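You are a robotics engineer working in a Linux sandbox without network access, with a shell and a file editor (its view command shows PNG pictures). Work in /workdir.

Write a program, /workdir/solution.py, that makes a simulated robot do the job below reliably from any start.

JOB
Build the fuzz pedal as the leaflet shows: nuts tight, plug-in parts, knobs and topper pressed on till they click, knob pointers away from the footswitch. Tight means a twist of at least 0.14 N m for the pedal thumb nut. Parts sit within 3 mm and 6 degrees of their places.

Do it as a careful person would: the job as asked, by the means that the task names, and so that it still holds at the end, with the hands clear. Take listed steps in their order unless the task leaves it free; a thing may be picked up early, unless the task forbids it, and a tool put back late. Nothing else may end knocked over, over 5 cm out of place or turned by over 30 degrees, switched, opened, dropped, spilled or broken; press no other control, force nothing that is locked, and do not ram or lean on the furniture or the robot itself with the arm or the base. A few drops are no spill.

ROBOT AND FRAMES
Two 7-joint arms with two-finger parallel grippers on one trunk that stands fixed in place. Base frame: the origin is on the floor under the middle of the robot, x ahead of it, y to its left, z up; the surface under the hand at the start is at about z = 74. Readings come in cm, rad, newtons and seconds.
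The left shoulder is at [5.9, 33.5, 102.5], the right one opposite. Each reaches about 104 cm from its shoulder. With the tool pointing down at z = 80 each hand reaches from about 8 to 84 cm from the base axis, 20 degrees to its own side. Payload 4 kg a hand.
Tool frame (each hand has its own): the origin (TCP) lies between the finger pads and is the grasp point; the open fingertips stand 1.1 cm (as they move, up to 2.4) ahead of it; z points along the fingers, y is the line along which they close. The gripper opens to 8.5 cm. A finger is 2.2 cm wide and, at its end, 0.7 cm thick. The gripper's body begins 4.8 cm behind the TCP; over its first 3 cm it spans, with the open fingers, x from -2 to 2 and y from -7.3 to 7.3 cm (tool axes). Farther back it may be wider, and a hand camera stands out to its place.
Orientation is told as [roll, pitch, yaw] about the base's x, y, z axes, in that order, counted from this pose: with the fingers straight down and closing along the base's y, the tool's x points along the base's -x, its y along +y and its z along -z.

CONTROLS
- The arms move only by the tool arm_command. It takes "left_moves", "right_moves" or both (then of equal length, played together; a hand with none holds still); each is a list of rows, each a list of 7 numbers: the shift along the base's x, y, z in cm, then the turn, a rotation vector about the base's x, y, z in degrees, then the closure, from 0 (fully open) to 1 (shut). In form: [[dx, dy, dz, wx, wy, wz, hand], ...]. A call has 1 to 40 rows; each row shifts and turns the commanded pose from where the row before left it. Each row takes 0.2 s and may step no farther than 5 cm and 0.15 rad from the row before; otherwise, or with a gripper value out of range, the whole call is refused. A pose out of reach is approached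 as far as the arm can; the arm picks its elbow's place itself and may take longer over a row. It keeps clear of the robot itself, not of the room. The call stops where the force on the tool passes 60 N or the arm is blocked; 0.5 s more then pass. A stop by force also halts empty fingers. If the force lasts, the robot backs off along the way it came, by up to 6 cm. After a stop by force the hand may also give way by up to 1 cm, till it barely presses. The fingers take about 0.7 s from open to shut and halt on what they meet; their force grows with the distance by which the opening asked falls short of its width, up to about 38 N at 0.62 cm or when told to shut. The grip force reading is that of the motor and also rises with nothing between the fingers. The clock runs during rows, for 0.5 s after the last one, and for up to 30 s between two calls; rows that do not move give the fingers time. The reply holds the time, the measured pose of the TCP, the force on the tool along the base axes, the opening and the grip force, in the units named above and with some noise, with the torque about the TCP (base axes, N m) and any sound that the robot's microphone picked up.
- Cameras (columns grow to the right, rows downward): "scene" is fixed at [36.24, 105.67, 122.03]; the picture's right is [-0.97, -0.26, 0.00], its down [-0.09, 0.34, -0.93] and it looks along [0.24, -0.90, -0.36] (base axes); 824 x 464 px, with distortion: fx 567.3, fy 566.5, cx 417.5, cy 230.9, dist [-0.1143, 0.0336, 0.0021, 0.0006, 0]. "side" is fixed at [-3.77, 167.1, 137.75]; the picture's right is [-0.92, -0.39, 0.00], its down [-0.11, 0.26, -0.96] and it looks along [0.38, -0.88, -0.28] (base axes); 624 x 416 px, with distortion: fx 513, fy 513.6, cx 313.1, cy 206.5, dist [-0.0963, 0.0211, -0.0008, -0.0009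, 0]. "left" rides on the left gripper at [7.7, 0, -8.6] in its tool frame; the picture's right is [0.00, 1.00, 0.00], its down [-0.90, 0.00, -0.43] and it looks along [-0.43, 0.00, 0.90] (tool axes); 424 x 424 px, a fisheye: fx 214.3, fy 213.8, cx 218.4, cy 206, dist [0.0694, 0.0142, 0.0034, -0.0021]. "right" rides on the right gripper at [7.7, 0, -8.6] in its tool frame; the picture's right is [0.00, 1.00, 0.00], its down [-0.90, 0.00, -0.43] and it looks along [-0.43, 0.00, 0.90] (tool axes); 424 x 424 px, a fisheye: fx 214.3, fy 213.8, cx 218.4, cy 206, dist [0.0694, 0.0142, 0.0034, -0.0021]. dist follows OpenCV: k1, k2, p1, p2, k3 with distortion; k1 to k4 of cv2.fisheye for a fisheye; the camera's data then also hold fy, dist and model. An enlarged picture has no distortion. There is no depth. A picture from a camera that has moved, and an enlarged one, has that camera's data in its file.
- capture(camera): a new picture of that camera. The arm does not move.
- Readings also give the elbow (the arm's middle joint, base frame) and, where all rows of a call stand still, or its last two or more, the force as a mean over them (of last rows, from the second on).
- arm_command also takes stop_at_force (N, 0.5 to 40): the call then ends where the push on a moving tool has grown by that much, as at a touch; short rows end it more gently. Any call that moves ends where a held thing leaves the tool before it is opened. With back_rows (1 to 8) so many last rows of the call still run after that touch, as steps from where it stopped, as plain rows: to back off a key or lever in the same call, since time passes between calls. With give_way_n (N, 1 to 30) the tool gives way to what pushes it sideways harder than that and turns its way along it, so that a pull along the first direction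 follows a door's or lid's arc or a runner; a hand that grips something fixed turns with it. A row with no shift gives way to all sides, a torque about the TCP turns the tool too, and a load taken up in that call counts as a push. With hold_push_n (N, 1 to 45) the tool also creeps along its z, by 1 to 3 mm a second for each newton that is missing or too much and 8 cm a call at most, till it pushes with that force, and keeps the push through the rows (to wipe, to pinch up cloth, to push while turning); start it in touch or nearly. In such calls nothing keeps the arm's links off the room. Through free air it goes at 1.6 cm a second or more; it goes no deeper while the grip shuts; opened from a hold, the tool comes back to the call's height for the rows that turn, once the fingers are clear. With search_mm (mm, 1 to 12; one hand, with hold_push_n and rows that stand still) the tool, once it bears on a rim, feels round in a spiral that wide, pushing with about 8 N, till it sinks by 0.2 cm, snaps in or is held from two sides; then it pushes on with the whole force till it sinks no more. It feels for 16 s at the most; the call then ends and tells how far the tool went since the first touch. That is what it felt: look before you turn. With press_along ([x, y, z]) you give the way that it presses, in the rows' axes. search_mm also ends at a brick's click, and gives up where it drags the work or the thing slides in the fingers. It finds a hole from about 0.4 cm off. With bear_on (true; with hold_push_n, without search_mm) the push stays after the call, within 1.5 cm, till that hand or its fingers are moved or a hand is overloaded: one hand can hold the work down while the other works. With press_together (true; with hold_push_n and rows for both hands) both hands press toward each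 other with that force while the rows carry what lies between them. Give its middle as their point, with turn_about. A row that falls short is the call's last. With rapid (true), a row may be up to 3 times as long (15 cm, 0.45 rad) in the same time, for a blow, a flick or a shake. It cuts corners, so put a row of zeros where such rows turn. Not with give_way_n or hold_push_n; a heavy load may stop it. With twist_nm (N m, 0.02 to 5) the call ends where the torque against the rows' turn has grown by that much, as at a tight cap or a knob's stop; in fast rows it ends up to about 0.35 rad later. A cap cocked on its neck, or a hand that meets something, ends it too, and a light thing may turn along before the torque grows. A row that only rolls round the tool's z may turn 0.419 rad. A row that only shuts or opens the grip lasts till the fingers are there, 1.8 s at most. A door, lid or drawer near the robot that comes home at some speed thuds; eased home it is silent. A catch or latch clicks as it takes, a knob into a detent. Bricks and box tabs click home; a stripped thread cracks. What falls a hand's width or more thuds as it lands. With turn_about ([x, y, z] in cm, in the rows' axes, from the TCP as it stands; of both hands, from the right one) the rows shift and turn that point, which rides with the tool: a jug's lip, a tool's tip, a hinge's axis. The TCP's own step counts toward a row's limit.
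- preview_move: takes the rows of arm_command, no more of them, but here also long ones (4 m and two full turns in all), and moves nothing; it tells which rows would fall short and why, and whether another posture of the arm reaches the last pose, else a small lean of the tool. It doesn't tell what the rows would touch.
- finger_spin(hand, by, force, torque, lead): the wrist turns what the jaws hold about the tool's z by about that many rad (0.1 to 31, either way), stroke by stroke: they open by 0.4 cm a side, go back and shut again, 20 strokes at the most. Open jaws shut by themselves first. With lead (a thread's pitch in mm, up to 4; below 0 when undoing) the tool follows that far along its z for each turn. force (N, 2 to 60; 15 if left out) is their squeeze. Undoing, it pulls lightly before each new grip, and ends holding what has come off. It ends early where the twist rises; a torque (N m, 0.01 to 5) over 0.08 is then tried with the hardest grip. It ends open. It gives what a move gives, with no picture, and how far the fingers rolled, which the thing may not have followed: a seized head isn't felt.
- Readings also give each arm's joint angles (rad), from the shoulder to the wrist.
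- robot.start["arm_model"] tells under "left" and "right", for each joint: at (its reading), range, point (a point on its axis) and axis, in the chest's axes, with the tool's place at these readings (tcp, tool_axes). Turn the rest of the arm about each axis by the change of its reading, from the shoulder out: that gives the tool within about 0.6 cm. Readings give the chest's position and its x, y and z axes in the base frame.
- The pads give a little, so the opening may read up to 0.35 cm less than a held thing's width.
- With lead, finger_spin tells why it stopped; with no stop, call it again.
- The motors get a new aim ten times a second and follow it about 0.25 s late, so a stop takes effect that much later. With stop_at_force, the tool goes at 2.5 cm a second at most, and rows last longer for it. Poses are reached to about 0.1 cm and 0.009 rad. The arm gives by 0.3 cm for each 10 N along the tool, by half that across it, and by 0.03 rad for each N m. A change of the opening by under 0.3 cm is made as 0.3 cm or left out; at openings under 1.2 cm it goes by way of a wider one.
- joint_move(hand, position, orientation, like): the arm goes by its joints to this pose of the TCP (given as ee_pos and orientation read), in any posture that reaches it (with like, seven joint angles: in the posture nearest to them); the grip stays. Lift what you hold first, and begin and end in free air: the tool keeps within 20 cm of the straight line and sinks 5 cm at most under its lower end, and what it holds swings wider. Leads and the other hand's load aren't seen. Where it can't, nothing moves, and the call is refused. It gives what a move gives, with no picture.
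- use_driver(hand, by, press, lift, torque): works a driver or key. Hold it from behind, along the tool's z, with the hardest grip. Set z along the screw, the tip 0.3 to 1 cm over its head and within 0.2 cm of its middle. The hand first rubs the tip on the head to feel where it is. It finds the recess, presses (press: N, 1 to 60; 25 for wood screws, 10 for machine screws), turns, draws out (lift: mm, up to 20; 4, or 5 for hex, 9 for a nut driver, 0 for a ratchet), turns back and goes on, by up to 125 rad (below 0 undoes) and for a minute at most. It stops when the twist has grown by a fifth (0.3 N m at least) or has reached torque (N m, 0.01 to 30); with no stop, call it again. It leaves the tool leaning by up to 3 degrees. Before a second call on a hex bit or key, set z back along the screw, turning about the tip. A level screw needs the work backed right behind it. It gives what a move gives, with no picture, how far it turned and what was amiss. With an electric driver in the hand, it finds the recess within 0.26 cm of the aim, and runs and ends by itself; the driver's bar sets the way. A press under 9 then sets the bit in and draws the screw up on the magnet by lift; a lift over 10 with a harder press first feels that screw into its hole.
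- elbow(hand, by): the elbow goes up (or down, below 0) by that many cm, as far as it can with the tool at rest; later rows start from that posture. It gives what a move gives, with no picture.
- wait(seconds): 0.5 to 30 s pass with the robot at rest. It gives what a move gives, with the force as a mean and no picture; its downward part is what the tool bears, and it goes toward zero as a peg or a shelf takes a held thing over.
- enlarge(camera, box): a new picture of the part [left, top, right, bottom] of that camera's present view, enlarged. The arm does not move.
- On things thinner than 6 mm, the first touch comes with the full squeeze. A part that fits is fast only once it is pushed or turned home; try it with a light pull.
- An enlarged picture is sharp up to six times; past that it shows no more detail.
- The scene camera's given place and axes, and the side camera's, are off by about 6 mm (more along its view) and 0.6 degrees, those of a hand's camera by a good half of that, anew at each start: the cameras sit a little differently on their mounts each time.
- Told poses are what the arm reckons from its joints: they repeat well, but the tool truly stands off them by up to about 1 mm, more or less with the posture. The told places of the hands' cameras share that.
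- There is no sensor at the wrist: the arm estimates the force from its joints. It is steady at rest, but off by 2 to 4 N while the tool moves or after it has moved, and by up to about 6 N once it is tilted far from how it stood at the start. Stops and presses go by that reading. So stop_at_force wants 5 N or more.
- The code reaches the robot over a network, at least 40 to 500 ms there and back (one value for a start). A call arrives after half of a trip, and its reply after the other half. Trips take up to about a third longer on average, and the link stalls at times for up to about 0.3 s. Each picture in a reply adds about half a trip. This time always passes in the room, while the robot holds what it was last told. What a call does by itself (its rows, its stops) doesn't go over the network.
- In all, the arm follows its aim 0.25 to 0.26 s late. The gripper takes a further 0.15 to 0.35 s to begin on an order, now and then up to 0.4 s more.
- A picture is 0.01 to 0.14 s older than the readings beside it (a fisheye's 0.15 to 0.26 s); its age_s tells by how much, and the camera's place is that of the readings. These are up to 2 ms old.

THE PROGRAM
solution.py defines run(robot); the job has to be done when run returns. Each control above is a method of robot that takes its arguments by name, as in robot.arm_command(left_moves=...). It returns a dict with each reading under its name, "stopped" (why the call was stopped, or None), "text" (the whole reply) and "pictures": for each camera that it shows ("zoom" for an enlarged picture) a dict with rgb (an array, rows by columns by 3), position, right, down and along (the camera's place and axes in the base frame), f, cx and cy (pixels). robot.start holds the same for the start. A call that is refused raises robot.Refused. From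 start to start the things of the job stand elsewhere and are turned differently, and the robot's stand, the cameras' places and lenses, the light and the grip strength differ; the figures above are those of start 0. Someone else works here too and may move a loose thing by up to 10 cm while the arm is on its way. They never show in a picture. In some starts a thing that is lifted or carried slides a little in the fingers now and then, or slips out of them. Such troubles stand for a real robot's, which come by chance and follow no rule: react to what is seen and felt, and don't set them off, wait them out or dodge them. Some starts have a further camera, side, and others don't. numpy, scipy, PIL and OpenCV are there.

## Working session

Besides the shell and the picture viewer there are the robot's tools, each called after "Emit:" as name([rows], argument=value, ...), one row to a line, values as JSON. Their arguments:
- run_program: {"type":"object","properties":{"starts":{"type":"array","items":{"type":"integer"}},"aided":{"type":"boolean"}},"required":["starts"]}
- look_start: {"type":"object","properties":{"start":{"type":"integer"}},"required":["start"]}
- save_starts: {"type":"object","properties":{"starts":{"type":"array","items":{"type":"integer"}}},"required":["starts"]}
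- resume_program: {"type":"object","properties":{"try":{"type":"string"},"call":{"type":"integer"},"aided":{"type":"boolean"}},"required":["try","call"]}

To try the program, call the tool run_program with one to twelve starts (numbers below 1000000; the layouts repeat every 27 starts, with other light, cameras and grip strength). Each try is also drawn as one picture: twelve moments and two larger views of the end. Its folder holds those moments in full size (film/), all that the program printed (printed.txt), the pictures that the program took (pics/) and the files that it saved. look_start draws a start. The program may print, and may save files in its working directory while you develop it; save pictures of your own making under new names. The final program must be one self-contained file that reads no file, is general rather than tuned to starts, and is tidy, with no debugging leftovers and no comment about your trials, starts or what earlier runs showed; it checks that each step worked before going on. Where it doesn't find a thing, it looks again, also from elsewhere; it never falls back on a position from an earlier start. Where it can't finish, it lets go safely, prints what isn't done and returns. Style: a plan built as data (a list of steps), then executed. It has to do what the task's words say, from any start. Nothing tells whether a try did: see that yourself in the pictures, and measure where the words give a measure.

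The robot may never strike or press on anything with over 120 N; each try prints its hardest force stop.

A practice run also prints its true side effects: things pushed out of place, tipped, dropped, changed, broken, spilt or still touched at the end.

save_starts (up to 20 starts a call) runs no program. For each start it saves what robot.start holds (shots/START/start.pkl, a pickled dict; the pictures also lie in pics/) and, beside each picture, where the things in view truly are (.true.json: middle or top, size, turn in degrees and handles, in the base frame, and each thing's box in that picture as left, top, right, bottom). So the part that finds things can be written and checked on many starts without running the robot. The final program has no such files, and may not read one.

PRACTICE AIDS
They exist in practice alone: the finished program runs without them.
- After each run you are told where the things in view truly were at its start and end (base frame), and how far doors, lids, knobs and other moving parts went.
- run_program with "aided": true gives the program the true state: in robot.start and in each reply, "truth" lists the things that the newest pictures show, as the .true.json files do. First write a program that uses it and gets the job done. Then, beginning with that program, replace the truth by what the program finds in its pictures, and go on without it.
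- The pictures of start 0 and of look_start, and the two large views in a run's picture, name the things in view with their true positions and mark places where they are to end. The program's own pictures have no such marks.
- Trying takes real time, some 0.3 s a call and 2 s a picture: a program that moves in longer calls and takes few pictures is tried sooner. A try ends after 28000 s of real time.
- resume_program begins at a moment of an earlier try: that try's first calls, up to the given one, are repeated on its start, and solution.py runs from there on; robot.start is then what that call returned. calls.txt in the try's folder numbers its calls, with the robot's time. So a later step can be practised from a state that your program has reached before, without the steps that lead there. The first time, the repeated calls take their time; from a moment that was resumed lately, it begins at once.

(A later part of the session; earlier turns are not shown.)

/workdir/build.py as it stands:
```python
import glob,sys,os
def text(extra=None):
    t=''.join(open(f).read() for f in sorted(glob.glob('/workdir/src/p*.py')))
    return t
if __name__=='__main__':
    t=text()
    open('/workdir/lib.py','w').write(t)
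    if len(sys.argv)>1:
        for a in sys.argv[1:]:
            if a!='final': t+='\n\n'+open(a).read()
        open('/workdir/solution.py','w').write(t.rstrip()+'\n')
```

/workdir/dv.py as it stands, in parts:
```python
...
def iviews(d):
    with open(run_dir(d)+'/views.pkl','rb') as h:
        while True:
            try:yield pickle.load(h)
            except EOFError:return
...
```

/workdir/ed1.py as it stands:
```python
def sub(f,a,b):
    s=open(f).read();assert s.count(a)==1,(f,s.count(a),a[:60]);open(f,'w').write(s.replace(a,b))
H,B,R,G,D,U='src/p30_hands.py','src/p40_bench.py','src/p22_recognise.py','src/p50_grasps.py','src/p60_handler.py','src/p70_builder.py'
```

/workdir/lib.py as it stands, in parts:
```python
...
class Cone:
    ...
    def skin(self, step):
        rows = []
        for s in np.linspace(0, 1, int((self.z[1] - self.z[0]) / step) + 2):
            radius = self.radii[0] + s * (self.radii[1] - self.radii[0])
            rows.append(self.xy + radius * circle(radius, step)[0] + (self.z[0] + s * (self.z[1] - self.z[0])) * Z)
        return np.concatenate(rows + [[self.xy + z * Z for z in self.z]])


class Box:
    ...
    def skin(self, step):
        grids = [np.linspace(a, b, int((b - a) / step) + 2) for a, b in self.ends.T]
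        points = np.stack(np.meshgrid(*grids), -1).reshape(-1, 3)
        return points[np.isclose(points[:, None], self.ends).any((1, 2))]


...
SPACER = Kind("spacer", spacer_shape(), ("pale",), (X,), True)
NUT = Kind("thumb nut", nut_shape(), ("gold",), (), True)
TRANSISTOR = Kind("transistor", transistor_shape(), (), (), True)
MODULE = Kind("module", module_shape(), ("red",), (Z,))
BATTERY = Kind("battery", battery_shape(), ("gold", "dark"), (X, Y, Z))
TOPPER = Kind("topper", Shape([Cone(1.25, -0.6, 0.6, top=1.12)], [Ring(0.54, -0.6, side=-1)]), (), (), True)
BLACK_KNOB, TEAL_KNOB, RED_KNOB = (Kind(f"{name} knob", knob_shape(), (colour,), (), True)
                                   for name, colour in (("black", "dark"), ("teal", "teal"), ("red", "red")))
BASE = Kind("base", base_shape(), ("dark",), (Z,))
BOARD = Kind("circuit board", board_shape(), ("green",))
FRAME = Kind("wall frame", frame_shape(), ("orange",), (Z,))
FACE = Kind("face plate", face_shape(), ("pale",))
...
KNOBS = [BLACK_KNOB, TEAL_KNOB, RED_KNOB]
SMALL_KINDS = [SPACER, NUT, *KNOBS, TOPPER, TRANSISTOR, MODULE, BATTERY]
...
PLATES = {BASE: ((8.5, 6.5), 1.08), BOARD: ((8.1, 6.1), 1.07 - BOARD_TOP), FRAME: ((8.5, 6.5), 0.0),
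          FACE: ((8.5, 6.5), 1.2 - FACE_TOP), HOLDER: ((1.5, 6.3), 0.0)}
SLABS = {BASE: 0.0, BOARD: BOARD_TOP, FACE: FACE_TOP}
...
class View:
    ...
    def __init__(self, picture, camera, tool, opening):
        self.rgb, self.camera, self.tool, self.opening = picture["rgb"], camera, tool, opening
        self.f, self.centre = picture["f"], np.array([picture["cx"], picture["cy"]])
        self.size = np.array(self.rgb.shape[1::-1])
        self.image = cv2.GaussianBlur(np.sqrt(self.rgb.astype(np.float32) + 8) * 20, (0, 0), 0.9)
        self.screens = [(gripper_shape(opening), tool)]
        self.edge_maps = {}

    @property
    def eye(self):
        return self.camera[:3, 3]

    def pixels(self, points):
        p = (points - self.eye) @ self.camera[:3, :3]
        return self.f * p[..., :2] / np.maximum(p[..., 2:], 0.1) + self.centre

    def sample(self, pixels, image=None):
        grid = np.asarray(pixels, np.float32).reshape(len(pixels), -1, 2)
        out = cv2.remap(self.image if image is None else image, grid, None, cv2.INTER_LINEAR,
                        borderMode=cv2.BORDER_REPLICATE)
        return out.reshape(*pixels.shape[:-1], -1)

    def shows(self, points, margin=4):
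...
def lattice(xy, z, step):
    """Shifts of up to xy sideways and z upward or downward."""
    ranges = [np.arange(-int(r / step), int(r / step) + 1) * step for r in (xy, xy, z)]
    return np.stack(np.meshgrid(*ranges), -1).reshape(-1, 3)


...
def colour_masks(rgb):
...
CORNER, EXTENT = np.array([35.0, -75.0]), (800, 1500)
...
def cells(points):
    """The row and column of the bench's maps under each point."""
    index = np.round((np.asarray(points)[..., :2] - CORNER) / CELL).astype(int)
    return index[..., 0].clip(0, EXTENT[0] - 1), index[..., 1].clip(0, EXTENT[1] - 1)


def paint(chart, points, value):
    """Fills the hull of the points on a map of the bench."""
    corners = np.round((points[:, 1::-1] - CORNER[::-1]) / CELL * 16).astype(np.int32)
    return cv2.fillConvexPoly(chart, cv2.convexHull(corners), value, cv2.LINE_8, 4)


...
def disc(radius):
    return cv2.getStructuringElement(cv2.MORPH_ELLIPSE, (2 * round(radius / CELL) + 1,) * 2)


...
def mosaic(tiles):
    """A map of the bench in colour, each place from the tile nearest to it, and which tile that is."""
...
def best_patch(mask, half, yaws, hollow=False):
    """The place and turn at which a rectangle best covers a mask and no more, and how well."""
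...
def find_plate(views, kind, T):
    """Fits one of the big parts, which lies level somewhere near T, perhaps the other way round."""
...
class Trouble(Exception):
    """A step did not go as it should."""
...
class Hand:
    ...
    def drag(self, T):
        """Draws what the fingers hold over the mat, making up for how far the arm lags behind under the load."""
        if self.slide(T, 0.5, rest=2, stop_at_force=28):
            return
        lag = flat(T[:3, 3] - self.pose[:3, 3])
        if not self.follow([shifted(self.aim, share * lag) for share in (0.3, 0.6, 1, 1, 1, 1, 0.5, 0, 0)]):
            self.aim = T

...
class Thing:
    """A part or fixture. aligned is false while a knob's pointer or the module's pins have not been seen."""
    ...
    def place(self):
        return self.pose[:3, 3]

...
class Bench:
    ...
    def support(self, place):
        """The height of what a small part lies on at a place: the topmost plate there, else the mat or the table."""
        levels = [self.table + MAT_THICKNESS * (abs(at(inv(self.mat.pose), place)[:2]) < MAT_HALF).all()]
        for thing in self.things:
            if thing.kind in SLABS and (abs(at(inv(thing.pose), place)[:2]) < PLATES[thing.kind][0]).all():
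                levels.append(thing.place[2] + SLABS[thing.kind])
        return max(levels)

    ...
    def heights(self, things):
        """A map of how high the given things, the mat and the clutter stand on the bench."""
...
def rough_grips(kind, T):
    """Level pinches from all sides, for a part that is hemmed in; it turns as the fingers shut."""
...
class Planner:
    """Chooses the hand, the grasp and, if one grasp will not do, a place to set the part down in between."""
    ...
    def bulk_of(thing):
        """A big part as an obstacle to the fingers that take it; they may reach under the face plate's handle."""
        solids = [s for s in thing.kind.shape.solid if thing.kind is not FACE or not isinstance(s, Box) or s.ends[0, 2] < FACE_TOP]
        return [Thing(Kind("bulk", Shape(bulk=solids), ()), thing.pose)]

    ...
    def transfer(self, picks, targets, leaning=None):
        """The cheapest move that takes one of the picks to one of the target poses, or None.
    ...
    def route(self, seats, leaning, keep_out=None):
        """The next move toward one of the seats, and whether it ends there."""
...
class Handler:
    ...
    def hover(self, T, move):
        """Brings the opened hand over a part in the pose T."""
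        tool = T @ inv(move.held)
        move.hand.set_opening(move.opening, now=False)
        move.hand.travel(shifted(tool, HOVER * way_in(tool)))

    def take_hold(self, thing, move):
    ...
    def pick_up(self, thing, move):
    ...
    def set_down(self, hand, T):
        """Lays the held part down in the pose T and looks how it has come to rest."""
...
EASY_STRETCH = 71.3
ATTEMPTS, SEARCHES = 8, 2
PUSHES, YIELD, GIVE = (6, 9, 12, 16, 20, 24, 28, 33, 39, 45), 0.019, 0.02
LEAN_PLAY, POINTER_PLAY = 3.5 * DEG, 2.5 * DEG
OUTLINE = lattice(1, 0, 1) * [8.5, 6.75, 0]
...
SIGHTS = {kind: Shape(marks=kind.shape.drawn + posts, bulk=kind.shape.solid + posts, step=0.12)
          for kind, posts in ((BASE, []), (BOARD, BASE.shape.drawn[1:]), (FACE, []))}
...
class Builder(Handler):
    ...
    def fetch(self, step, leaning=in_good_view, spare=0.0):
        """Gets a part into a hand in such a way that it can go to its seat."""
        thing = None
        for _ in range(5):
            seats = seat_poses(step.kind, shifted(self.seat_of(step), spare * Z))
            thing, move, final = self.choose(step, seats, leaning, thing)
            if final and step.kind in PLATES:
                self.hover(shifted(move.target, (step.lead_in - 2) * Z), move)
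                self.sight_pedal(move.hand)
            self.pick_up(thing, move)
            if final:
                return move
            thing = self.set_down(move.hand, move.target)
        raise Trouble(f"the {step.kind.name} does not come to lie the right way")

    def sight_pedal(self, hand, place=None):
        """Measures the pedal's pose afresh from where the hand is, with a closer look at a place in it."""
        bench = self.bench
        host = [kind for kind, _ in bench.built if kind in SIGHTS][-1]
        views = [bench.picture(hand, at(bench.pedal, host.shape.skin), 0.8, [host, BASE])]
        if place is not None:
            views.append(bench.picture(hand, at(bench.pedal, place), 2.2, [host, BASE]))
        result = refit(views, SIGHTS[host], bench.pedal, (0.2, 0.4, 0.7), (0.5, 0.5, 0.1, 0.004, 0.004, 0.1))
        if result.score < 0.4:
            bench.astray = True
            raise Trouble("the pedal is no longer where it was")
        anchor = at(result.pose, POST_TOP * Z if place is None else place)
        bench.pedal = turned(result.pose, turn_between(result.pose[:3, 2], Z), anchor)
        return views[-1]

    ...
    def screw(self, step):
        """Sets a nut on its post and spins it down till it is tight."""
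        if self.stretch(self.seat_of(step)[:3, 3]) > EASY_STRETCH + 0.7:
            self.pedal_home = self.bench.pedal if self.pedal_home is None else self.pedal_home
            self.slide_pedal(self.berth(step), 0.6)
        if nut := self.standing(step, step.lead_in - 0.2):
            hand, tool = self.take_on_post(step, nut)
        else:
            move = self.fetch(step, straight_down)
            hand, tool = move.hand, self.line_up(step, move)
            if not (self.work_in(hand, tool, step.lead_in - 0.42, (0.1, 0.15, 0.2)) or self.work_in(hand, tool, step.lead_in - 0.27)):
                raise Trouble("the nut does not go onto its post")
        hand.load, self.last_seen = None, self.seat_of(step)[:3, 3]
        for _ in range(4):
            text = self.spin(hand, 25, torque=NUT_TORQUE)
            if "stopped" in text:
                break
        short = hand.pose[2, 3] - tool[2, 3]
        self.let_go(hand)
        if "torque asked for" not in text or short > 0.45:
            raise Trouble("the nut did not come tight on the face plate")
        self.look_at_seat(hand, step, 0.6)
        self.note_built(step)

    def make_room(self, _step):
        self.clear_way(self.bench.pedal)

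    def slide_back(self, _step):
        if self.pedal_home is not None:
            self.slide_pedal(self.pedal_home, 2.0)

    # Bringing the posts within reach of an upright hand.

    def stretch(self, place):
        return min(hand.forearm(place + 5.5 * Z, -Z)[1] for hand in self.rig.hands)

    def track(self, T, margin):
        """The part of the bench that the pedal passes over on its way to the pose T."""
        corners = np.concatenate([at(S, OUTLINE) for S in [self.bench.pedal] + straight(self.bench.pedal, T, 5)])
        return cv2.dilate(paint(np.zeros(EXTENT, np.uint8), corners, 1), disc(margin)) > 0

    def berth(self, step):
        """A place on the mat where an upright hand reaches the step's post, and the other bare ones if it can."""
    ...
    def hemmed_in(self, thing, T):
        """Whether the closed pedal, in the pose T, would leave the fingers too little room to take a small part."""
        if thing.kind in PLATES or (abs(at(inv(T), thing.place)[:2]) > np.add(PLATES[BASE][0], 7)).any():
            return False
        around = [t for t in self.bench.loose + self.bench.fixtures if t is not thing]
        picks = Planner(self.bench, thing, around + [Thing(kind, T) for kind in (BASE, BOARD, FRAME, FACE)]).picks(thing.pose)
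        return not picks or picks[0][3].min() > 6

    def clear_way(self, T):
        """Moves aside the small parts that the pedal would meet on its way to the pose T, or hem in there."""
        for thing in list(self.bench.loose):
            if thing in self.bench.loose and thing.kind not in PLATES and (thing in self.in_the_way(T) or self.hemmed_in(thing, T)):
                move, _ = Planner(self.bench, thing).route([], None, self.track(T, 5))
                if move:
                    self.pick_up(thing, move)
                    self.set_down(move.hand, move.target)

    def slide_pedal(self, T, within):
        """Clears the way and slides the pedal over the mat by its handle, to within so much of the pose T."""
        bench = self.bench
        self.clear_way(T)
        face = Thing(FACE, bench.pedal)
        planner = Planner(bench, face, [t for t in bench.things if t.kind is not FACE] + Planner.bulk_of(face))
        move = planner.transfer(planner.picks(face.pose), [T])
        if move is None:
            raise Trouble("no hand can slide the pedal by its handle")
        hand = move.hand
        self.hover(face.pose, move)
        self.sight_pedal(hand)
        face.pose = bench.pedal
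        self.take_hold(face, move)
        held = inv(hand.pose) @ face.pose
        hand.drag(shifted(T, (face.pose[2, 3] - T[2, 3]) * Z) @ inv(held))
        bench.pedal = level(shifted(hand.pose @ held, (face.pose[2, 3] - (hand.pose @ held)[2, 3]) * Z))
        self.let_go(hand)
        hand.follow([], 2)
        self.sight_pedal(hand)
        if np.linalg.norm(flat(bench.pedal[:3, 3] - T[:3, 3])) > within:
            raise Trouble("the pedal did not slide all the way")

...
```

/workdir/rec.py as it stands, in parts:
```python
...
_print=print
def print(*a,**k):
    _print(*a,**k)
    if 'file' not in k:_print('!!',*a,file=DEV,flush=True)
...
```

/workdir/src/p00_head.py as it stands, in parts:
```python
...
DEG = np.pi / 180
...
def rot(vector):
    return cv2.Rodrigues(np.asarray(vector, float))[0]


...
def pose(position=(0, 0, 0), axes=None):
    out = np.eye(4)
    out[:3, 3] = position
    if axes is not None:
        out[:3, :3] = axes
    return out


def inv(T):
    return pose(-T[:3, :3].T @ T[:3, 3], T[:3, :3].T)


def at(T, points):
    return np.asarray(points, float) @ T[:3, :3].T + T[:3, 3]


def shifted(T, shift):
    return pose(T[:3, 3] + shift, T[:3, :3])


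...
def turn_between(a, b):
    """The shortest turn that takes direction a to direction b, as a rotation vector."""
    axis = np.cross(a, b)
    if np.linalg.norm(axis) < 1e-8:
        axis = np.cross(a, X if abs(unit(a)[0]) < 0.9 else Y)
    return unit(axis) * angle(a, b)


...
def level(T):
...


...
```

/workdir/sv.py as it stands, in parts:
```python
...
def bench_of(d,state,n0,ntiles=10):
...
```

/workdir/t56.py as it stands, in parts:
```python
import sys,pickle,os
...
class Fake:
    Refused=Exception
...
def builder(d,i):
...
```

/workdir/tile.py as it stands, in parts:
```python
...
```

View /workdir/pics/a.png

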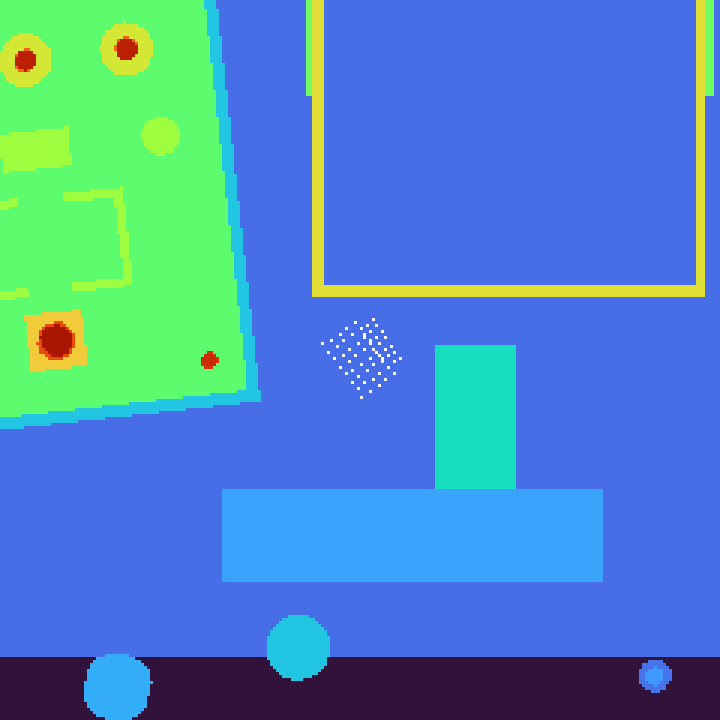

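```bash
cd /workdir && cat > ed4.py <<'EOF'
from ed1 import *
sub(U,'''ATTEMPTS, SEARCHES = 8, 2
''','''ATTEMPTS, SEARCHES = 8, 2
HANDY, AWKWARD = 3.0, 5.0
''')
sub(U,'''        for _ in range(5):
            seats = seat_poses''','''        for _ in range(5):
            if step.kind in SMALL_KINDS:
                self.make_way(step.kind)
            seats = seat_poses''')
sub(U,'''    # Bringing the posts within reach of an upright hand.
''','''    # Making room for the fingers, and bringing the posts within reach of an upright hand.

    def effort(self, thing, around):
        """What the best grasp of a part costs among the given things."""
        picks = Planner(self.bench, thing, [other for other in around if other is not thing]).picks(thing.pose)
        return picks[0][3].min() if picks else np.inf

    def move_aside(self, thing, keep_out):
        move, _ = Planner(self.bench, thing).route([], None, keep_out)
        if move:
            self.pick_up(thing, move)
            self.set_down(move.hand, move.target)
        return move is not None

    def roomy_shift(self, thing, group, rest):
        """The least shift of a group of things, over free bench, that leaves a part handy; or None."""
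        if not group or self.effort(thing, rest) > HANDY:
            return None
        bench, top = self.bench, self.bench.mat.place[2] + 0.2
        taken = (bench.heights(rest) > top) & ~(cv2.dilate(bench.heights(group), disc(0.5)) > top)
        for shift in sorted(lattice(4.5, 0, 1.5), key=np.linalg.norm)[1:]:
            way = [[Thing(t.kind, shifted(t.pose, share * shift)) for t in group] for share in (0.5, 1)]
            outline = bench.heights(way[1] if group[0].kind is FRAME else way[0] + way[1]) > np.maximum(bench.heights([]), top)
            if not (taken & (cv2.dilate(outline.astype(np.uint8), disc(0.4)) > 0)).any() and self.effort(thing, rest + way[1]) < HANDY:
                return shift
        return None

    def make_way(self, kind):
        """If all parts of a kind are hemmed in, frees one by moving a neighbour, the loose frame or the pedal."""
        bench = self.bench
        things, apart = [t for t in bench.loose if t.kind is kind], bench.loose + bench.fixtures
        if not things or any(self.effort(thing, bench.things) < AWKWARD for thing in things):
            return
        thing, frames = things[0], [t for t in bench.loose if t.kind is FRAME]
        near = cv2.dilate(paint(np.zeros(EXTENT, np.uint8), at(thing.pose, kind.hull), 1), disc(6)) > 0
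        for other in [t for t in bench.loose if t is not thing and t.kind in SMALL_KINDS and near[cells(t.place)]]:
            if self.effort(thing, [t for t in bench.things if t is not other]) < HANDY and self.move_aside(other, near):
                return
        if (shift := self.roomy_shift(thing, frames, [t for t in bench.things if t not in frames])) is not None:
            if move := Planner(bench, frames[0]).route([shifted(frames[0].pose, shift + 0.15 * Z)], None)[0]:
                self.pick_up(frames[0], move)
                self.set_down(move.hand, move.target)
                return
        if bench.lid is not BASE and (shift := self.roomy_shift(thing, bench.in_pedal, apart)) is not None:
            self.slide_pedal(shifted(bench.pedal, shift), 2.0)
''')
sub(U,'''        around = [t for t in self.bench.loose + self.bench.fixtures if t is not thing]
        picks = Planner(self.bench, thing, around + [Thing(kind, T) for kind in (BASE, BOARD, FRAME, FACE)]).picks(thing.pose)
        return not picks or picks[0][3].min() > 6
''','''        closed = [Thing(kind, T) for kind in (BASE, BOARD, FRAME, FACE)]
        return self.effort(thing, self.bench.loose + self.bench.fixtures + closed) > AWKWARD
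''')
sub(U,'''                move, _ = Planner(self.bench, thing).route([], None, self.track(T, 5))
                if move:
                    self.pick_up(thing, move)
                    self.set_down(move.hand, move.target)
''','''                self.move_aside(thing, self.track(T, 5))
''')
sub(U,'''        """Clears the way and slides the pedal over the mat by its handle, to within so much of the pose T."""
        bench = self.bench
        self.clear_way(T)
        face = Thing(FACE, bench.pedal)
        planner = Planner(bench, face, [t for t in bench.things if t.kind is not FACE] + Planner.bulk_of(face))
        move = planner.transfer(planner.picks(face.pose), [T])
        if move is None:
            raise Trouble("no hand can slide the pedal by its handle")
        hand = move.hand
        self.hover(face.pose, move)
        self.sight_pedal(hand)
        face.pose = bench.pedal
        self.take_hold(face, move)
        held = inv(hand.pose) @ face.pose
        hand.drag(shifted(T, (face.pose[2, 3] - T[2, 3]) * Z) @ inv(held))
        bench.pedal = level(shifted(hand.pose @ held, (face.pose[2, 3] - (hand.pose @ held)[2, 3]) * Z))
''','''        """Slides the pedal over the mat by its topmost plate, to within so much of the pose T."""
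        bench = self.bench
        lid = Thing(bench.lid, bench.pedal)
        planner = Planner(bench, lid, [t for t in bench.things if t.kind is not lid.kind] + Planner.bulk_of(lid))
        move = planner.transfer(planner.picks(lid.pose), [T])
        if move is None:
            raise Trouble("no hand can slide the pedal")
        hand = move.hand
        self.hover(lid.pose, move)
        self.sight_pedal(hand)
        lid.pose = bench.pedal
        self.take_hold(lid, move)
        held = inv(hand.pose) @ lid.pose
        hand.drag(shifted(T, (lid.pose[2, 3] - T[2, 3]) * Z) @ inv(held))
        bench.pedal = level(shifted(hand.pose @ held, (lid.pose[2, 3] - (hand.pose @ held)[2, 3]) * Z))
''')
sub(U,'''            self.slide_pedal(self.berth(step), 0.6)
''','''            berth = self.berth(step)
            self.clear_way(berth)
            self.slide_pedal(berth, 0.6)
''')
sub(U,'''            self.slide_pedal(self.pedal_home, 2.0)
''','''            self.clear_way(self.pedal_home)
            self.slide_pedal(self.pedal_home, 2.0)
''')
sub(U,'''        bench = self.bench
        host = [kind for kind, _ in bench.built if kind in SIGHTS][-1]
''','''        bench, host = self.bench, self.bench.lid
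''')
sub(B,'''    @property
    def things(self):''','''    @property
    def lid(self):
        """The pedal's topmost plate so far."""
        return [kind for kind, _ in self.built if kind in SLABS][-1]

    @property
    def things(self):''')
EOF
python3 ed4.py && python3 build.py && cat > t65.py <<'EOF'
from t56 import *
from t56 import _print
import time,glob
# pick costs in nominal states
out=[]
for d in sorted(glob.glob('/workdir/runs/029_*')):
    d=d.split('/')[-1]
    for st in (2,7,17,22):
        try:b=builder(d,st)
        except FileNotFoundError:continue
        kinds={2:[SPACER],7:[MODULE,TRANSISTOR,BATTERY],17:[NUT],22:[TOPPER,*KNOBS]}[st]
        t=time.time()
        out=[(t.kind.name[:5],round(float(b.effort(t,b.bench.things)),1)) for t in b.bench.loose if t.kind in kinds]
        _print(d,st,[o for o in out if o[1]>2.5],'%.1fs'%(time.time()-t))
EOF
python3 t65.py
```

```text
029_start110 2 [] 9.7s
029_start110 7 [] 2.8s
029_start110 17 [] 9.5s
029_start110 22 [] 6.0s
029_start112 2 [] 9.2s
029_start112 7 [] 2.8s
029_start112 17 [] 9.8s
029_start112 22 [] 8.1s
029_start114 2 [] 10.2s
029_start114 7 [] 2.9s
029_start114 17 [] 9.1s
029_start114 22 [('black', 2.9)] 5.1s
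029_start115 2 [] 9.0s
029_start115 7 [] 3.5s
029_start115 17 [] 7.3s
029_start115 22 [] 6.6s
029_start116 2 [] 8.4s
029_start116 7 [('trans', 5.1)] 3.0s
029_start116 17 [] 10.3s
029_start116 22 [] 7.0s
029_start117 2 [] 8.6s
029_start117 7 [] 2.5s
029_start117 17 [] 8.9s
029_start117 22 [] 6.7s
029_start118 2 [] 9.4s
029_start118 7 [] 2.9s
029_start118 17 [] 9.6s
029_start118 22 [] 6.6s
029_start119 2 [] 7.5s
029_start119 7 [('modul', inf)] 2.9s
029_start119 17 [] 9.5s
029_start119 22 [] 7.2s
029_start120 2 [] 9.6s
029_start120 7 [] 2.5s
029_start120 17 [] 9.2s
029_start120 22 [] 6.9s
029_start121 2 [] 9.3s
029_start121 7 [] 2.9s
029_start121 17 [] 9.7s
029_start121 22 [] 5.3s
029_start129 2 [] 9.2s
029_start129 7 [] 3.2s
029_start129 17 [] 9.9s
029_start129 22 [] 5.2s
029_start133 2 [] 10.2s
029_start133 7 [] 3.1s
029_start133 17 [] 9.6s
029_start133 22 [] 5.4s
```

```bash
cd /workdir && cat > t66.py <<'EOF'
from t56 import *
from t56 import _print
import time
def stub(b,L):
    b.pick_up=lambda t,m:L.append(('pick',t.kind.name,t.place.round(1).tolist(),m.target[:3,3].round(1).tolist()))
    b.set_down=lambda h,T:None
    def sp(T,w):
        be=b.bench;lid=Thing(be.lid,be.pedal);P=Planner(be,lid,[t for t in be.things if t.kind is not lid.kind]+Planner.bulk_of(lid))
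        m=P.transfer(P.picks(lid.pose),[T]);L.append(('slide',(T[:3,3]-be.pedal[:3,3]).round(1).tolist(),m and round(m.cost,1)))
    b.slide_pedal=sp
if sys.argv[1]=='x':
  for d,s,k in(('031_start155','S403',MODULE),('031_start155','S431',MODULE),('031_start155','S495',MODULE),('029_start119',7,MODULE),('029_start116',7,TRANSISTOR),('029_start116',11,TRANSISTOR)):
    b=builder(d,s);L=[];stub(b,L);t=time.time();b.make_way(k);_print(d,s,[(t.place.round(1),round(b.effort(t,b.bench.things),1)) for t in b.bench.loose if t.kind is k],L,'%.0fs'%(time.time()-t),flush=True)
  sys.exit()
rng=np.random.default_rng(int(sys.argv[1]))
def trial(b,kind,sampler,N):
    bench=b.bench;keep=[t for t in bench.loose if t.kind is not kind];bench.loose=keep
    chart=bench.heights(bench.things);n=0;res=[]
    while n<N:
        xy=sampler();up=[Z,-Z,X,X][rng.integers(4)]
        if kind is TRANSISTOR:up=X
        axes=rot(rng.uniform(0,6.28)*Z)@rot(turn_between(up,Z))
        bench.loose=keep
        z=bench.support(np.array([*xy,0]));T=pose([*xy,z-(kind.shape.skin@axes.T)[:,2].min()],axes)
        under=chart[cells(at(T,kind.hull))]
        if under.max()>z+.15 or under.min()<z-.15:continue
        n+=1;th=Thing(kind,T);bench.loose=keep+[th]
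        e=b.effort(th,bench.things)
        if e<AWKWARD:continue
        L=[];stub(b,L);b.make_way(kind)
        res.append((at(inv(bench.pedal),T[:3,3])[:2].round(1).tolist(),round(float(e),1),L or ('ROUGH' if Planner(bench,th).picks(T,rough_grips(kind,T)) else 'NONE')))
    bench.loose=keep
    _print(kind.name,len(res),'of',N,*res,sep='\n   ',flush=True)
def ring(b,lo,hi):
    def f():
        while 1:
            p=rng.uniform(-1,1,2)*[8.5+hi,6.5+hi]
            if lo<max(abs(p)-[8.5,6.5])<hi:return at(b.bench.pedal,[*p,0])[:2]
    return f
if sys.argv[1]=='0':
  b=builder('029_start112',22);_print('closed, around')
  for k in(NUT,RED_KNOB):trial(b,k,ring(b,0,3),16)
else:
  b=builder('029_start112',7);_print('open, around')
  for k in(TRANSISTOR,MODULE,BATTERY):trial(b,k,ring(b,0,3.5),14)
  b=builder('029_start112',2);_print('in frame')
  F=[t for t in b.bench.loose if t.kind is FRAME][0]
  for k in(SPACER,MODULE):trial(b,k,lambda:at(F.pose,[*(rng.uniform(-1,1,2)*[8,6]),0])[:2],14)
EOF
(python3 t66.py x; python3 t66.py 0) > o1.txt 2>&1 & python3 t66.py 1 > o2.txt 2>&1; wait; cat o1.txt o2.txt
```

```text
031_start155 S403 [(array([ 62.9, -19.8,  75.7]), inf)] [] 4s
031_start155 S431 [(array([ 62.9, -19.8,  75.7]), np.float64(5.8))] [] 4s
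031_start155 S495 [(array([ 65.3, -16.9,  76.1]), inf)] [('slide', [0.0, 1.5, 0.0], None)] 2s
029_start119 7 [(array([51. , -6.2, 74.6]), inf)] [('pick', 'battery', [52.2, -10.3, 75.6], [59.0, 23.0, 76.1])] 3s
029_start116 7 [(array([ 61.5, -14.6,  75.6]), np.float64(0.5)), (array([52.4, -1.1, 74.9]), np.float64(5.1))] [] 3s
029_start116 11 [(array([52.4, -1.1, 74.9]), np.float64(5.1))] [] 5s
closed, around
thumb nut
   6
   of
   16
   ([9.0, 8.2], inf, [('slide', [0.0, -1.5, 0.0], 0.4)])
   ([10.5, -0.0], inf, [('slide', [-4.5, 0.0, 0.0], 1.4)])
   ([2.8, 9.4], inf, [('slide', [0.0, -1.5, 0.0], 0.4)])
   ([4.9, 8.2], 6.3, [('slide', [0.0, -1.5, 0.0], 0.4)])
   ([8.4, 9.1], inf, [('slide', [0.0, -3.0, 0.0], 1.1)])
   ([9.9, -8.7], 7.2, [('slide', [0.0, 1.5, 0.0], 0.3)])
red knob
   3
   of
   16
   ([10.7, 1.2], inf, [('slide', [-3.0, 0.0, 0.0], 0.3)])
   ([11.4, -3.5], inf, [('slide', [-3.0, 0.0, 0.0], 0.3)])
   ([6.7, -7.7], 6.3, [('slide', [0.0, 1.5, 0.0], 0.3)])
open, around
transistor
   8
   of
   14
   ([1.2, -9.4], inf, 'NONE')
   ([11.5, 9.2], inf, [('slide', [-1.5, 0.0, 0.0], 1.7)])
   ([-7.4, -8.4], inf, [('slide', [0.0, 1.5, 0.0], None)])
   ([11.1, -7.0], inf, 'NONE')
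   ([9.5, -1.5], inf, 'NONE')
   ([9.3, 3.2], inf, [('slide', [-3.0, 0.0, 0.0], 0.7)])
   ([-2.5, -9.9], 8.6, 'ROUGH')
   ([-1.9, -7.9], inf, 'ROUGH')
module
   3
   of
   14
   ([11.4, 2.5], inf, [('slide', [-1.5, 0.0, 0.0], 1.7)])
   ([6.3, -9.5], inf, [('pick', 'wall frame', [73.5, -15.0, 75.2], [73.5, -18.0, 75.4])])
   ([2.7, -9.3], inf, [('pick', 'wall frame', [73.5, -15.0, 75.2], [73.5, -18.0, 75.4])])
battery
   2
   of
   14
   ([6.1, -8.7], inf, [('pick', 'wall frame', [73.5, -15.0, 75.2], [70.5, -18.0, 75.4])])
   ([2.0, -8.7], 5.3, [('pick', 'wall frame', [73.5, -15.0, 75.2], [73.5, -18.0, 75.4])])
in frame
spacer
   5
   of
   14
   ([-6.3, -15.2], inf, [('pick', 'wall frame', [73.5, -15.0, 75.2], [72.0, -15.0, 75.4])])
   ([-3.9, -22.2], inf, 'ROUGH')
   ([7.6, -13.1], inf, 'NONE')
   ([7.6, -21.5], inf, 'NONE')
   ([4.4, -11.8], inf, 'NONE')
module
   4
   of
   14
   ([7.4, -12.6], inf, [('pick', 'wall frame', [73.5, -15.0, 75.2], [75.0, -12.0, 75.4])])
   ([6.9, -21.8], inf, [('pick', 'wall frame', [73.5, -15.0, 75.2], [73.5, -18.0, 75.4])])
   ([5.0, -22.4], inf, [('pick', 'wall frame', [73.5, -15.0, 75.2], [73.5, -18.0, 75.4])])
   ([6.9, -21.7], inf, [('pick', 'wall frame', [73.5, -15.0, 75.2], [73.5, -18.0, 75.4])])
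```

```bash
cd /workdir && cat > ed5.py <<'EOF'
from ed1 import *
sub(U,"HANDY, AWKWARD = 3.0, 5.0","HANDY, AWKWARD = 4.0, 5.0")
sub(U,"sorted(lattice(4.5, 0, 1.5), key=np.linalg.norm)[1:]:","sorted(lattice(7.5, 0, 1.5), key=np.linalg.norm)[9:]:")
sub(U,'''        planner = Planner(bench, lid, [t for t in bench.things if t.kind is not lid.kind] + Planner.bulk_of(lid))
        move = planner.transfer(planner.picks(lid.pose), [T])
''','''        here, there = (Planner(bench, lid, bench.loose + bench.fixtures + Planner.bulk_of(Thing(lid.kind, S))
                               + [Thing(kind, S @ seat) for kind, seat in bench.built if kind is not lid.kind])
                       for S in (bench.pedal, T))
        move = there.transfer(here.picks(lid.pose), [T])
''')
EOF
python3 ed5.py && python3 build.py && python3 - <<'EOF'
s=open('/workdir/t66.py').read()
s=s.replace("P=Planner(be,lid,[t for t in be.things if t.kind is not lid.kind]+Planner.bulk_of(lid))","P,Q=(Planner(be,lid,be.loose+be.fixtures+Planner.bulk_of(Thing(lid.kind,S))+[Thing(k,S@s) for k,s in be.built if k is not lid.kind]) for S in(be.pedal,T))").replace("m=P.transfer(P.picks","m=Q.transfer(P.picks").replace("_print(kind.name,len(res),'of',N,*res","_print(f'{kind.name} {len(res)} of {N}',*res")
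open('/workdir/t66.py','w').write(s)
EOF
(python3 t66.py x; python3 t66.py 2) > o1.txt 2>&1 & python3 t66.py 1 > o2.txt 2>&1; wait; cat o1.txt o2.txt
```

```text
031_start155 S403 [(array([ 62.9, -19.8,  75.7]), inf)] [('pick', 'wall frame', [73.5, -24.8, 75.1], [76.5, -24.8, 75.2])] 4s
031_start155 S431 [(array([ 62.9, -19.8,  75.7]), np.float64(5.8))] [('pick', 'wall frame', [73.5, -24.8, 75.1], [76.5, -24.8, 75.2])] 3s
031_start155 S495 [(array([ 65.3, -16.9,  76.1]), inf)] [('slide', [0.0, 3.0, 0.0], 3.1)] 2s
029_start119 7 [(array([51. , -6.2, 74.6]), inf)] [('pick', 'battery', [52.2, -10.3, 75.6], [59.0, 23.0, 76.1])] 4s
029_start116 7 [(array([ 61.5, -14.6,  75.6]), np.float64(0.5)), (array([52.4, -1.1, 74.9]), np.float64(5.1))] [] 4s
029_start116 11 [(array([52.4, -1.1, 74.9]), np.float64(5.1))] [] 6s
open, around
transistor 6 of 14
   ([7.5, -8.2], 11.5, 'NONE')
   ([2.2, 7.2], inf, [('slide', [0.0, -3.0, 0.0], 2.8)])
   ([-1.0, 8.0], inf, [('slide', [0.0, -3.0, 0.0], 2.8)])
   ([11.4, 1.8], inf, [('slide', [-3.0, 0.0, 0.0], 2.6)])
   ([2.5, -7.7], inf, [('slide', [1.5, 3.0, 0.0], 2.6)])
   ([10.5, 5.0], inf, [('slide', [-1.5, -3.0, 0.0], 2.6)])
module 6 of 14
   ([7.9, -7.8], inf, 'NONE')
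   ([6.5, -8.7], inf, [('pick', 'wall frame', [73.5, -15.0, 75.2], [73.5, -18.0, 75.4])])
   ([4.0, 8.1], 6.2, [('slide', [0.0, -3.0, 0.0], 2.8)])
   ([7.1, -8.9], inf, [('pick', 'wall frame', [73.5, -15.0, 75.2], [69.0, -15.0, 75.4])])
   ([-9.9, -4.9], 6.8, [('slide', [0.0, 3.0, 0.0], 2.6)])
   ([-9.9, -0.6], 7.0, [('slide', [1.5, -3.0, 0.0], 2.8)])
battery 3 of 14
   ([5.5, 8.2], inf, [('slide', [0.0, -3.0, 0.0], 2.8)])
   ([5.6, -8.8], inf, [('pick', 'wall frame', [73.5, -15.0, 75.2], [73.5, -18.0, 75.4])])
   ([-0.2, -8.6], inf, [('pick', 'wall frame', [73.5, -15.0, 75.2], [73.5, -18.0, 75.4])])
in frame
spacer 5 of 14
   ([-4.7, -12.3], inf, [('pick', 'wall frame', [73.5, -15.0, 75.2], [73.5, -18.0, 75.4])])
   ([-5.5, -21.1], inf, [('pick', 'wall frame', [73.5, -15.0, 75.2], [70.5, -15.0, 75.4])])
   ([6.2, -13.5], 5.5, [('pick', 'wall frame', [73.5, -15.0, 75.2], [76.5, -15.0, 75.4])])
   ([-5.7, -18.5], inf, [('pick', 'wall frame', [73.5, -15.0, 75.2], [70.5, -15.0, 75.4])])
   ([-4.2, -12.3], inf, [('pick', 'wall frame', [73.5, -15.0, 75.2], [73.5, -18.0, 75.4])])
module 4 of 14
   ([1.6, -22.3], 5.5, [('pick', 'wall frame', [73.5, -15.0, 75.2], [73.5, -18.0, 75.4])])
   ([7.8, -16.2], 5.1, [('pick', 'wall frame', [73.5, -15.0, 75.2], [76.5, -15.0, 75.4])])
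   ([-5.2, -21.6], inf, [('pick', 'wall frame', [73.5, -15.0, 75.2], [73.5, -18.0, 75.4])])
   ([5.7, -13.7], 6.9, [('pick', 'wall frame', [73.5, -15.0, 75.2], [73.5, -12.0, 75.4])])
open, around
transistor 8 of 14
   ([1.2, -9.4], inf, [('pick', 'wall frame', [73.5, -15.0, 75.2], [73.5, -18.0, 75.4])])
   ([11.5, 9.2], inf, [('slide', [-3.0, 0.0, 0.0], 2.6)])
   ([-7.4, -8.4], inf, [('pick', 'wall frame', [73.5, -15.0, 75.2], [73.5, -18.0, 75.4])])
   ([11.1, -7.0], inf, 'NONE')
   ([9.5, -1.5], inf, 'NONE')
   ([9.3, 3.2], inf, [('slide', [-3.0, 0.0, 0.0], 2.6)])
   ([-2.5, -9.9], 8.6, [('pick', 'wall frame', [73.5, -15.0, 75.2], [73.5, -18.0, 75.4])])
   ([-1.9, -7.9], inf, [('slide', [0.0, 3.0, 0.0], 2.6)])
module 3 of 14
   ([11.4, 2.5], inf, [('slide', [0.0, -3.0, 0.0], 2.8)])
   ([6.3, -9.5], inf, [('pick', 'wall frame', [73.5, -15.0, 75.2], [73.5, -18.0, 75.4])])
   ([2.7, -9.3], inf, [('pick', 'wall frame', [73.5, -15.0, 75.2], [73.5, -18.0, 75.4])])
battery 2 of 14
   ([6.1, -8.7], inf, [('pick', 'wall frame', [73.5, -15.0, 75.2], [73.5, -18.0, 75.4])])
   ([2.0, -8.7], 5.3, [('pick', 'wall frame', [73.5, -15.0, 75.2], [73.5, -18.0, 75.4])])
in frame
spacer 5 of 14
   ([-6.3, -15.2], inf, [('pick', 'wall frame', [73.5, -15.0, 75.2], [70.5, -15.0, 75.4])])
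   ([-3.9, -22.2], inf, [('pick', 'wall frame', [73.5, -15.0, 75.2], [73.5, -18.0, 75.4])])
   ([7.6, -13.1], inf, 'NONE')
   ([7.6, -21.5], inf, [('pick', 'wall frame', [73.5, -15.0, 75.2], [73.5, -18.0, 75.4])])
   ([4.4, -11.8], inf, 'NONE')
module 4 of 14
   ([7.4, -12.6], inf, 'NONE')
   ([6.9, -21.8], inf, [('pick', 'wall frame', [73.5, -15.0, 75.2], [73.5, -18.0, 75.4])])
   ([5.0, -22.4], inf, [('pick', 'wall frame', [73.5, -15.0, 75.2], [73.5, -18.0, 75.4])])
   ([6.9, -21.7], inf, [('pick', 'wall frame', [73.5, -15.0, 75.2], [73.5, -18.0, 75.4])])
```

```bash
cd /workdir && grep -l "lacking \['.*\(face\|board\|frame\)" runs/02[6-9]*/dev.txt runs/03*/dev.txt; grep -m1 "STOCK" runs/029*/dev.txt runs/031*/dev.txt | cut -c1-90; cat > t67.py <<'EOF'
from dv import *
from sv import bench_of
D='runs/031_start155'
B=bench_of(D,'S185',0)
print([ (r['n'],r['tag']) for r in iviews(D) if r['n']<60])
rgb=mosaic(B.tiles)[0];masks=colour_masks(rgb);about=paint(np.zeros(EXTENT,np.uint8),at(B.mat.pose,lattice(1,0,1)*[19,50,0]),1)>0
kind=FACE
cover,T=best_patch(masks[kind.colours[0]]&about,PLATES[kind][0],np.arange(-90,90,5)*DEG,kind is FRAME)
T=shifted(T,(B.mat.place[2]+PLATES[kind][1])*Z);f=find_plate([t.view for t in B.tiles],kind,T)
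print(cover,T,f)
im=rgb[...,::-1].copy();m=im.copy();m[masks['pale']]=(255,0,255)
cv2.imwrite('pics/a.png',np.vstack([x[::-1,::-1][200:720,150:1350] for x in(im,m)]))
EOF
python3 t67.py
```

```text
runs/031_start152/dev.txt
runs/031_start155/dev.txt
runs/031_start157/dev.txt
runs/029_start110/dev.txt:STOCK call 144 lacking []
runs/029_start112/dev.txt:STOCK call 146 lacking []
runs/029_start114/dev.txt:STOCK call 147 lacking []
runs/029_start115/dev.txt:STOCK call 151 lacking []
runs/029_start116/dev.txt:STOCK call 191 lacking []
runs/029_start117/dev.txt:STOCK call 151 lacking []
runs/029_start118/dev.txt:STOCK call 145 lacking []
runs/029_start119/dev.txt:STOCK call 157 lacking []
runs/029_start120/dev.txt:STOCK call 162 lacking []
runs/029_start121/dev.txt:STOCK call 149 lacking []
runs/029_start129/dev.txt:STOCK call 196 lacking []
runs/029_start133/dev.txt:STOCK call 157 lacking []
runs/031_start135/dev.txt:STOCK call 168 lacking []
runs/031_start138/dev.txt:STOCK call 143 lacking []
runs/031_start149/dev.txt:STOCK call 232 lacking []
runs/031_start151/dev.txt:STOCK call 151 lacking []
runs/031_start152/dev.txt:STOCK call 149 lacking []
runs/031_start153/dev.txt:STOCK call 139 lacking []
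runs/031_start154/dev.txt:STOCK call 164 lacking []
runs/031_start155/dev.txt:STOCK call 185 lacking ['face plate']
runs/031_start157/dev.txt:STOCK call 146 lacking []
runs/031_start158/dev.txt:STOCK call 405 lacking []
runs/031_start159/dev.txt:STOCK call 149 lacking []
runs/031_start161/dev.txt:STOCK call 149 lacking []
[(4, 'calibrate'), (7, 'calibrate'), (11, 'calibrate'), (14, 'calibrate'), (16, 'photograph'), (18, 'photograph'), (20, 'photograph'), (22, 'photograph'), (24, 'photograph'), (26, 'photograph'), (29, 'photograph'), (31, 'photograph'), (33, 'photograph'), (35, 'photograph'), (38, 'find_big'), (40, 'find_big'), (42, 'find_big'), (45, 'examine'), (47, 'examine'), (49, 'examine'), (52, 'examine'), (54, 'examine'), (56, 'examine'), (59, 'examine')]
0.3908727169036865 [[ 0.5    0.866  0.    72.35 ]
 [-0.866  0.5    0.    19.15 ]
 [ 0.     0.     1.    72.099]
 [ 0.     0.     0.     1.   ]] Fit(pose=array([[-0.388, -0.922,  0.   , 72.396],
       [ 0.922, -0.388,  0.002, 18.995],
       [-0.002,  0.001,  1.   , 72.167],
       [ 0.   ,  0.   ,  0.   ,  1.   ]]), score=0.3155664439571549, points=815)
```

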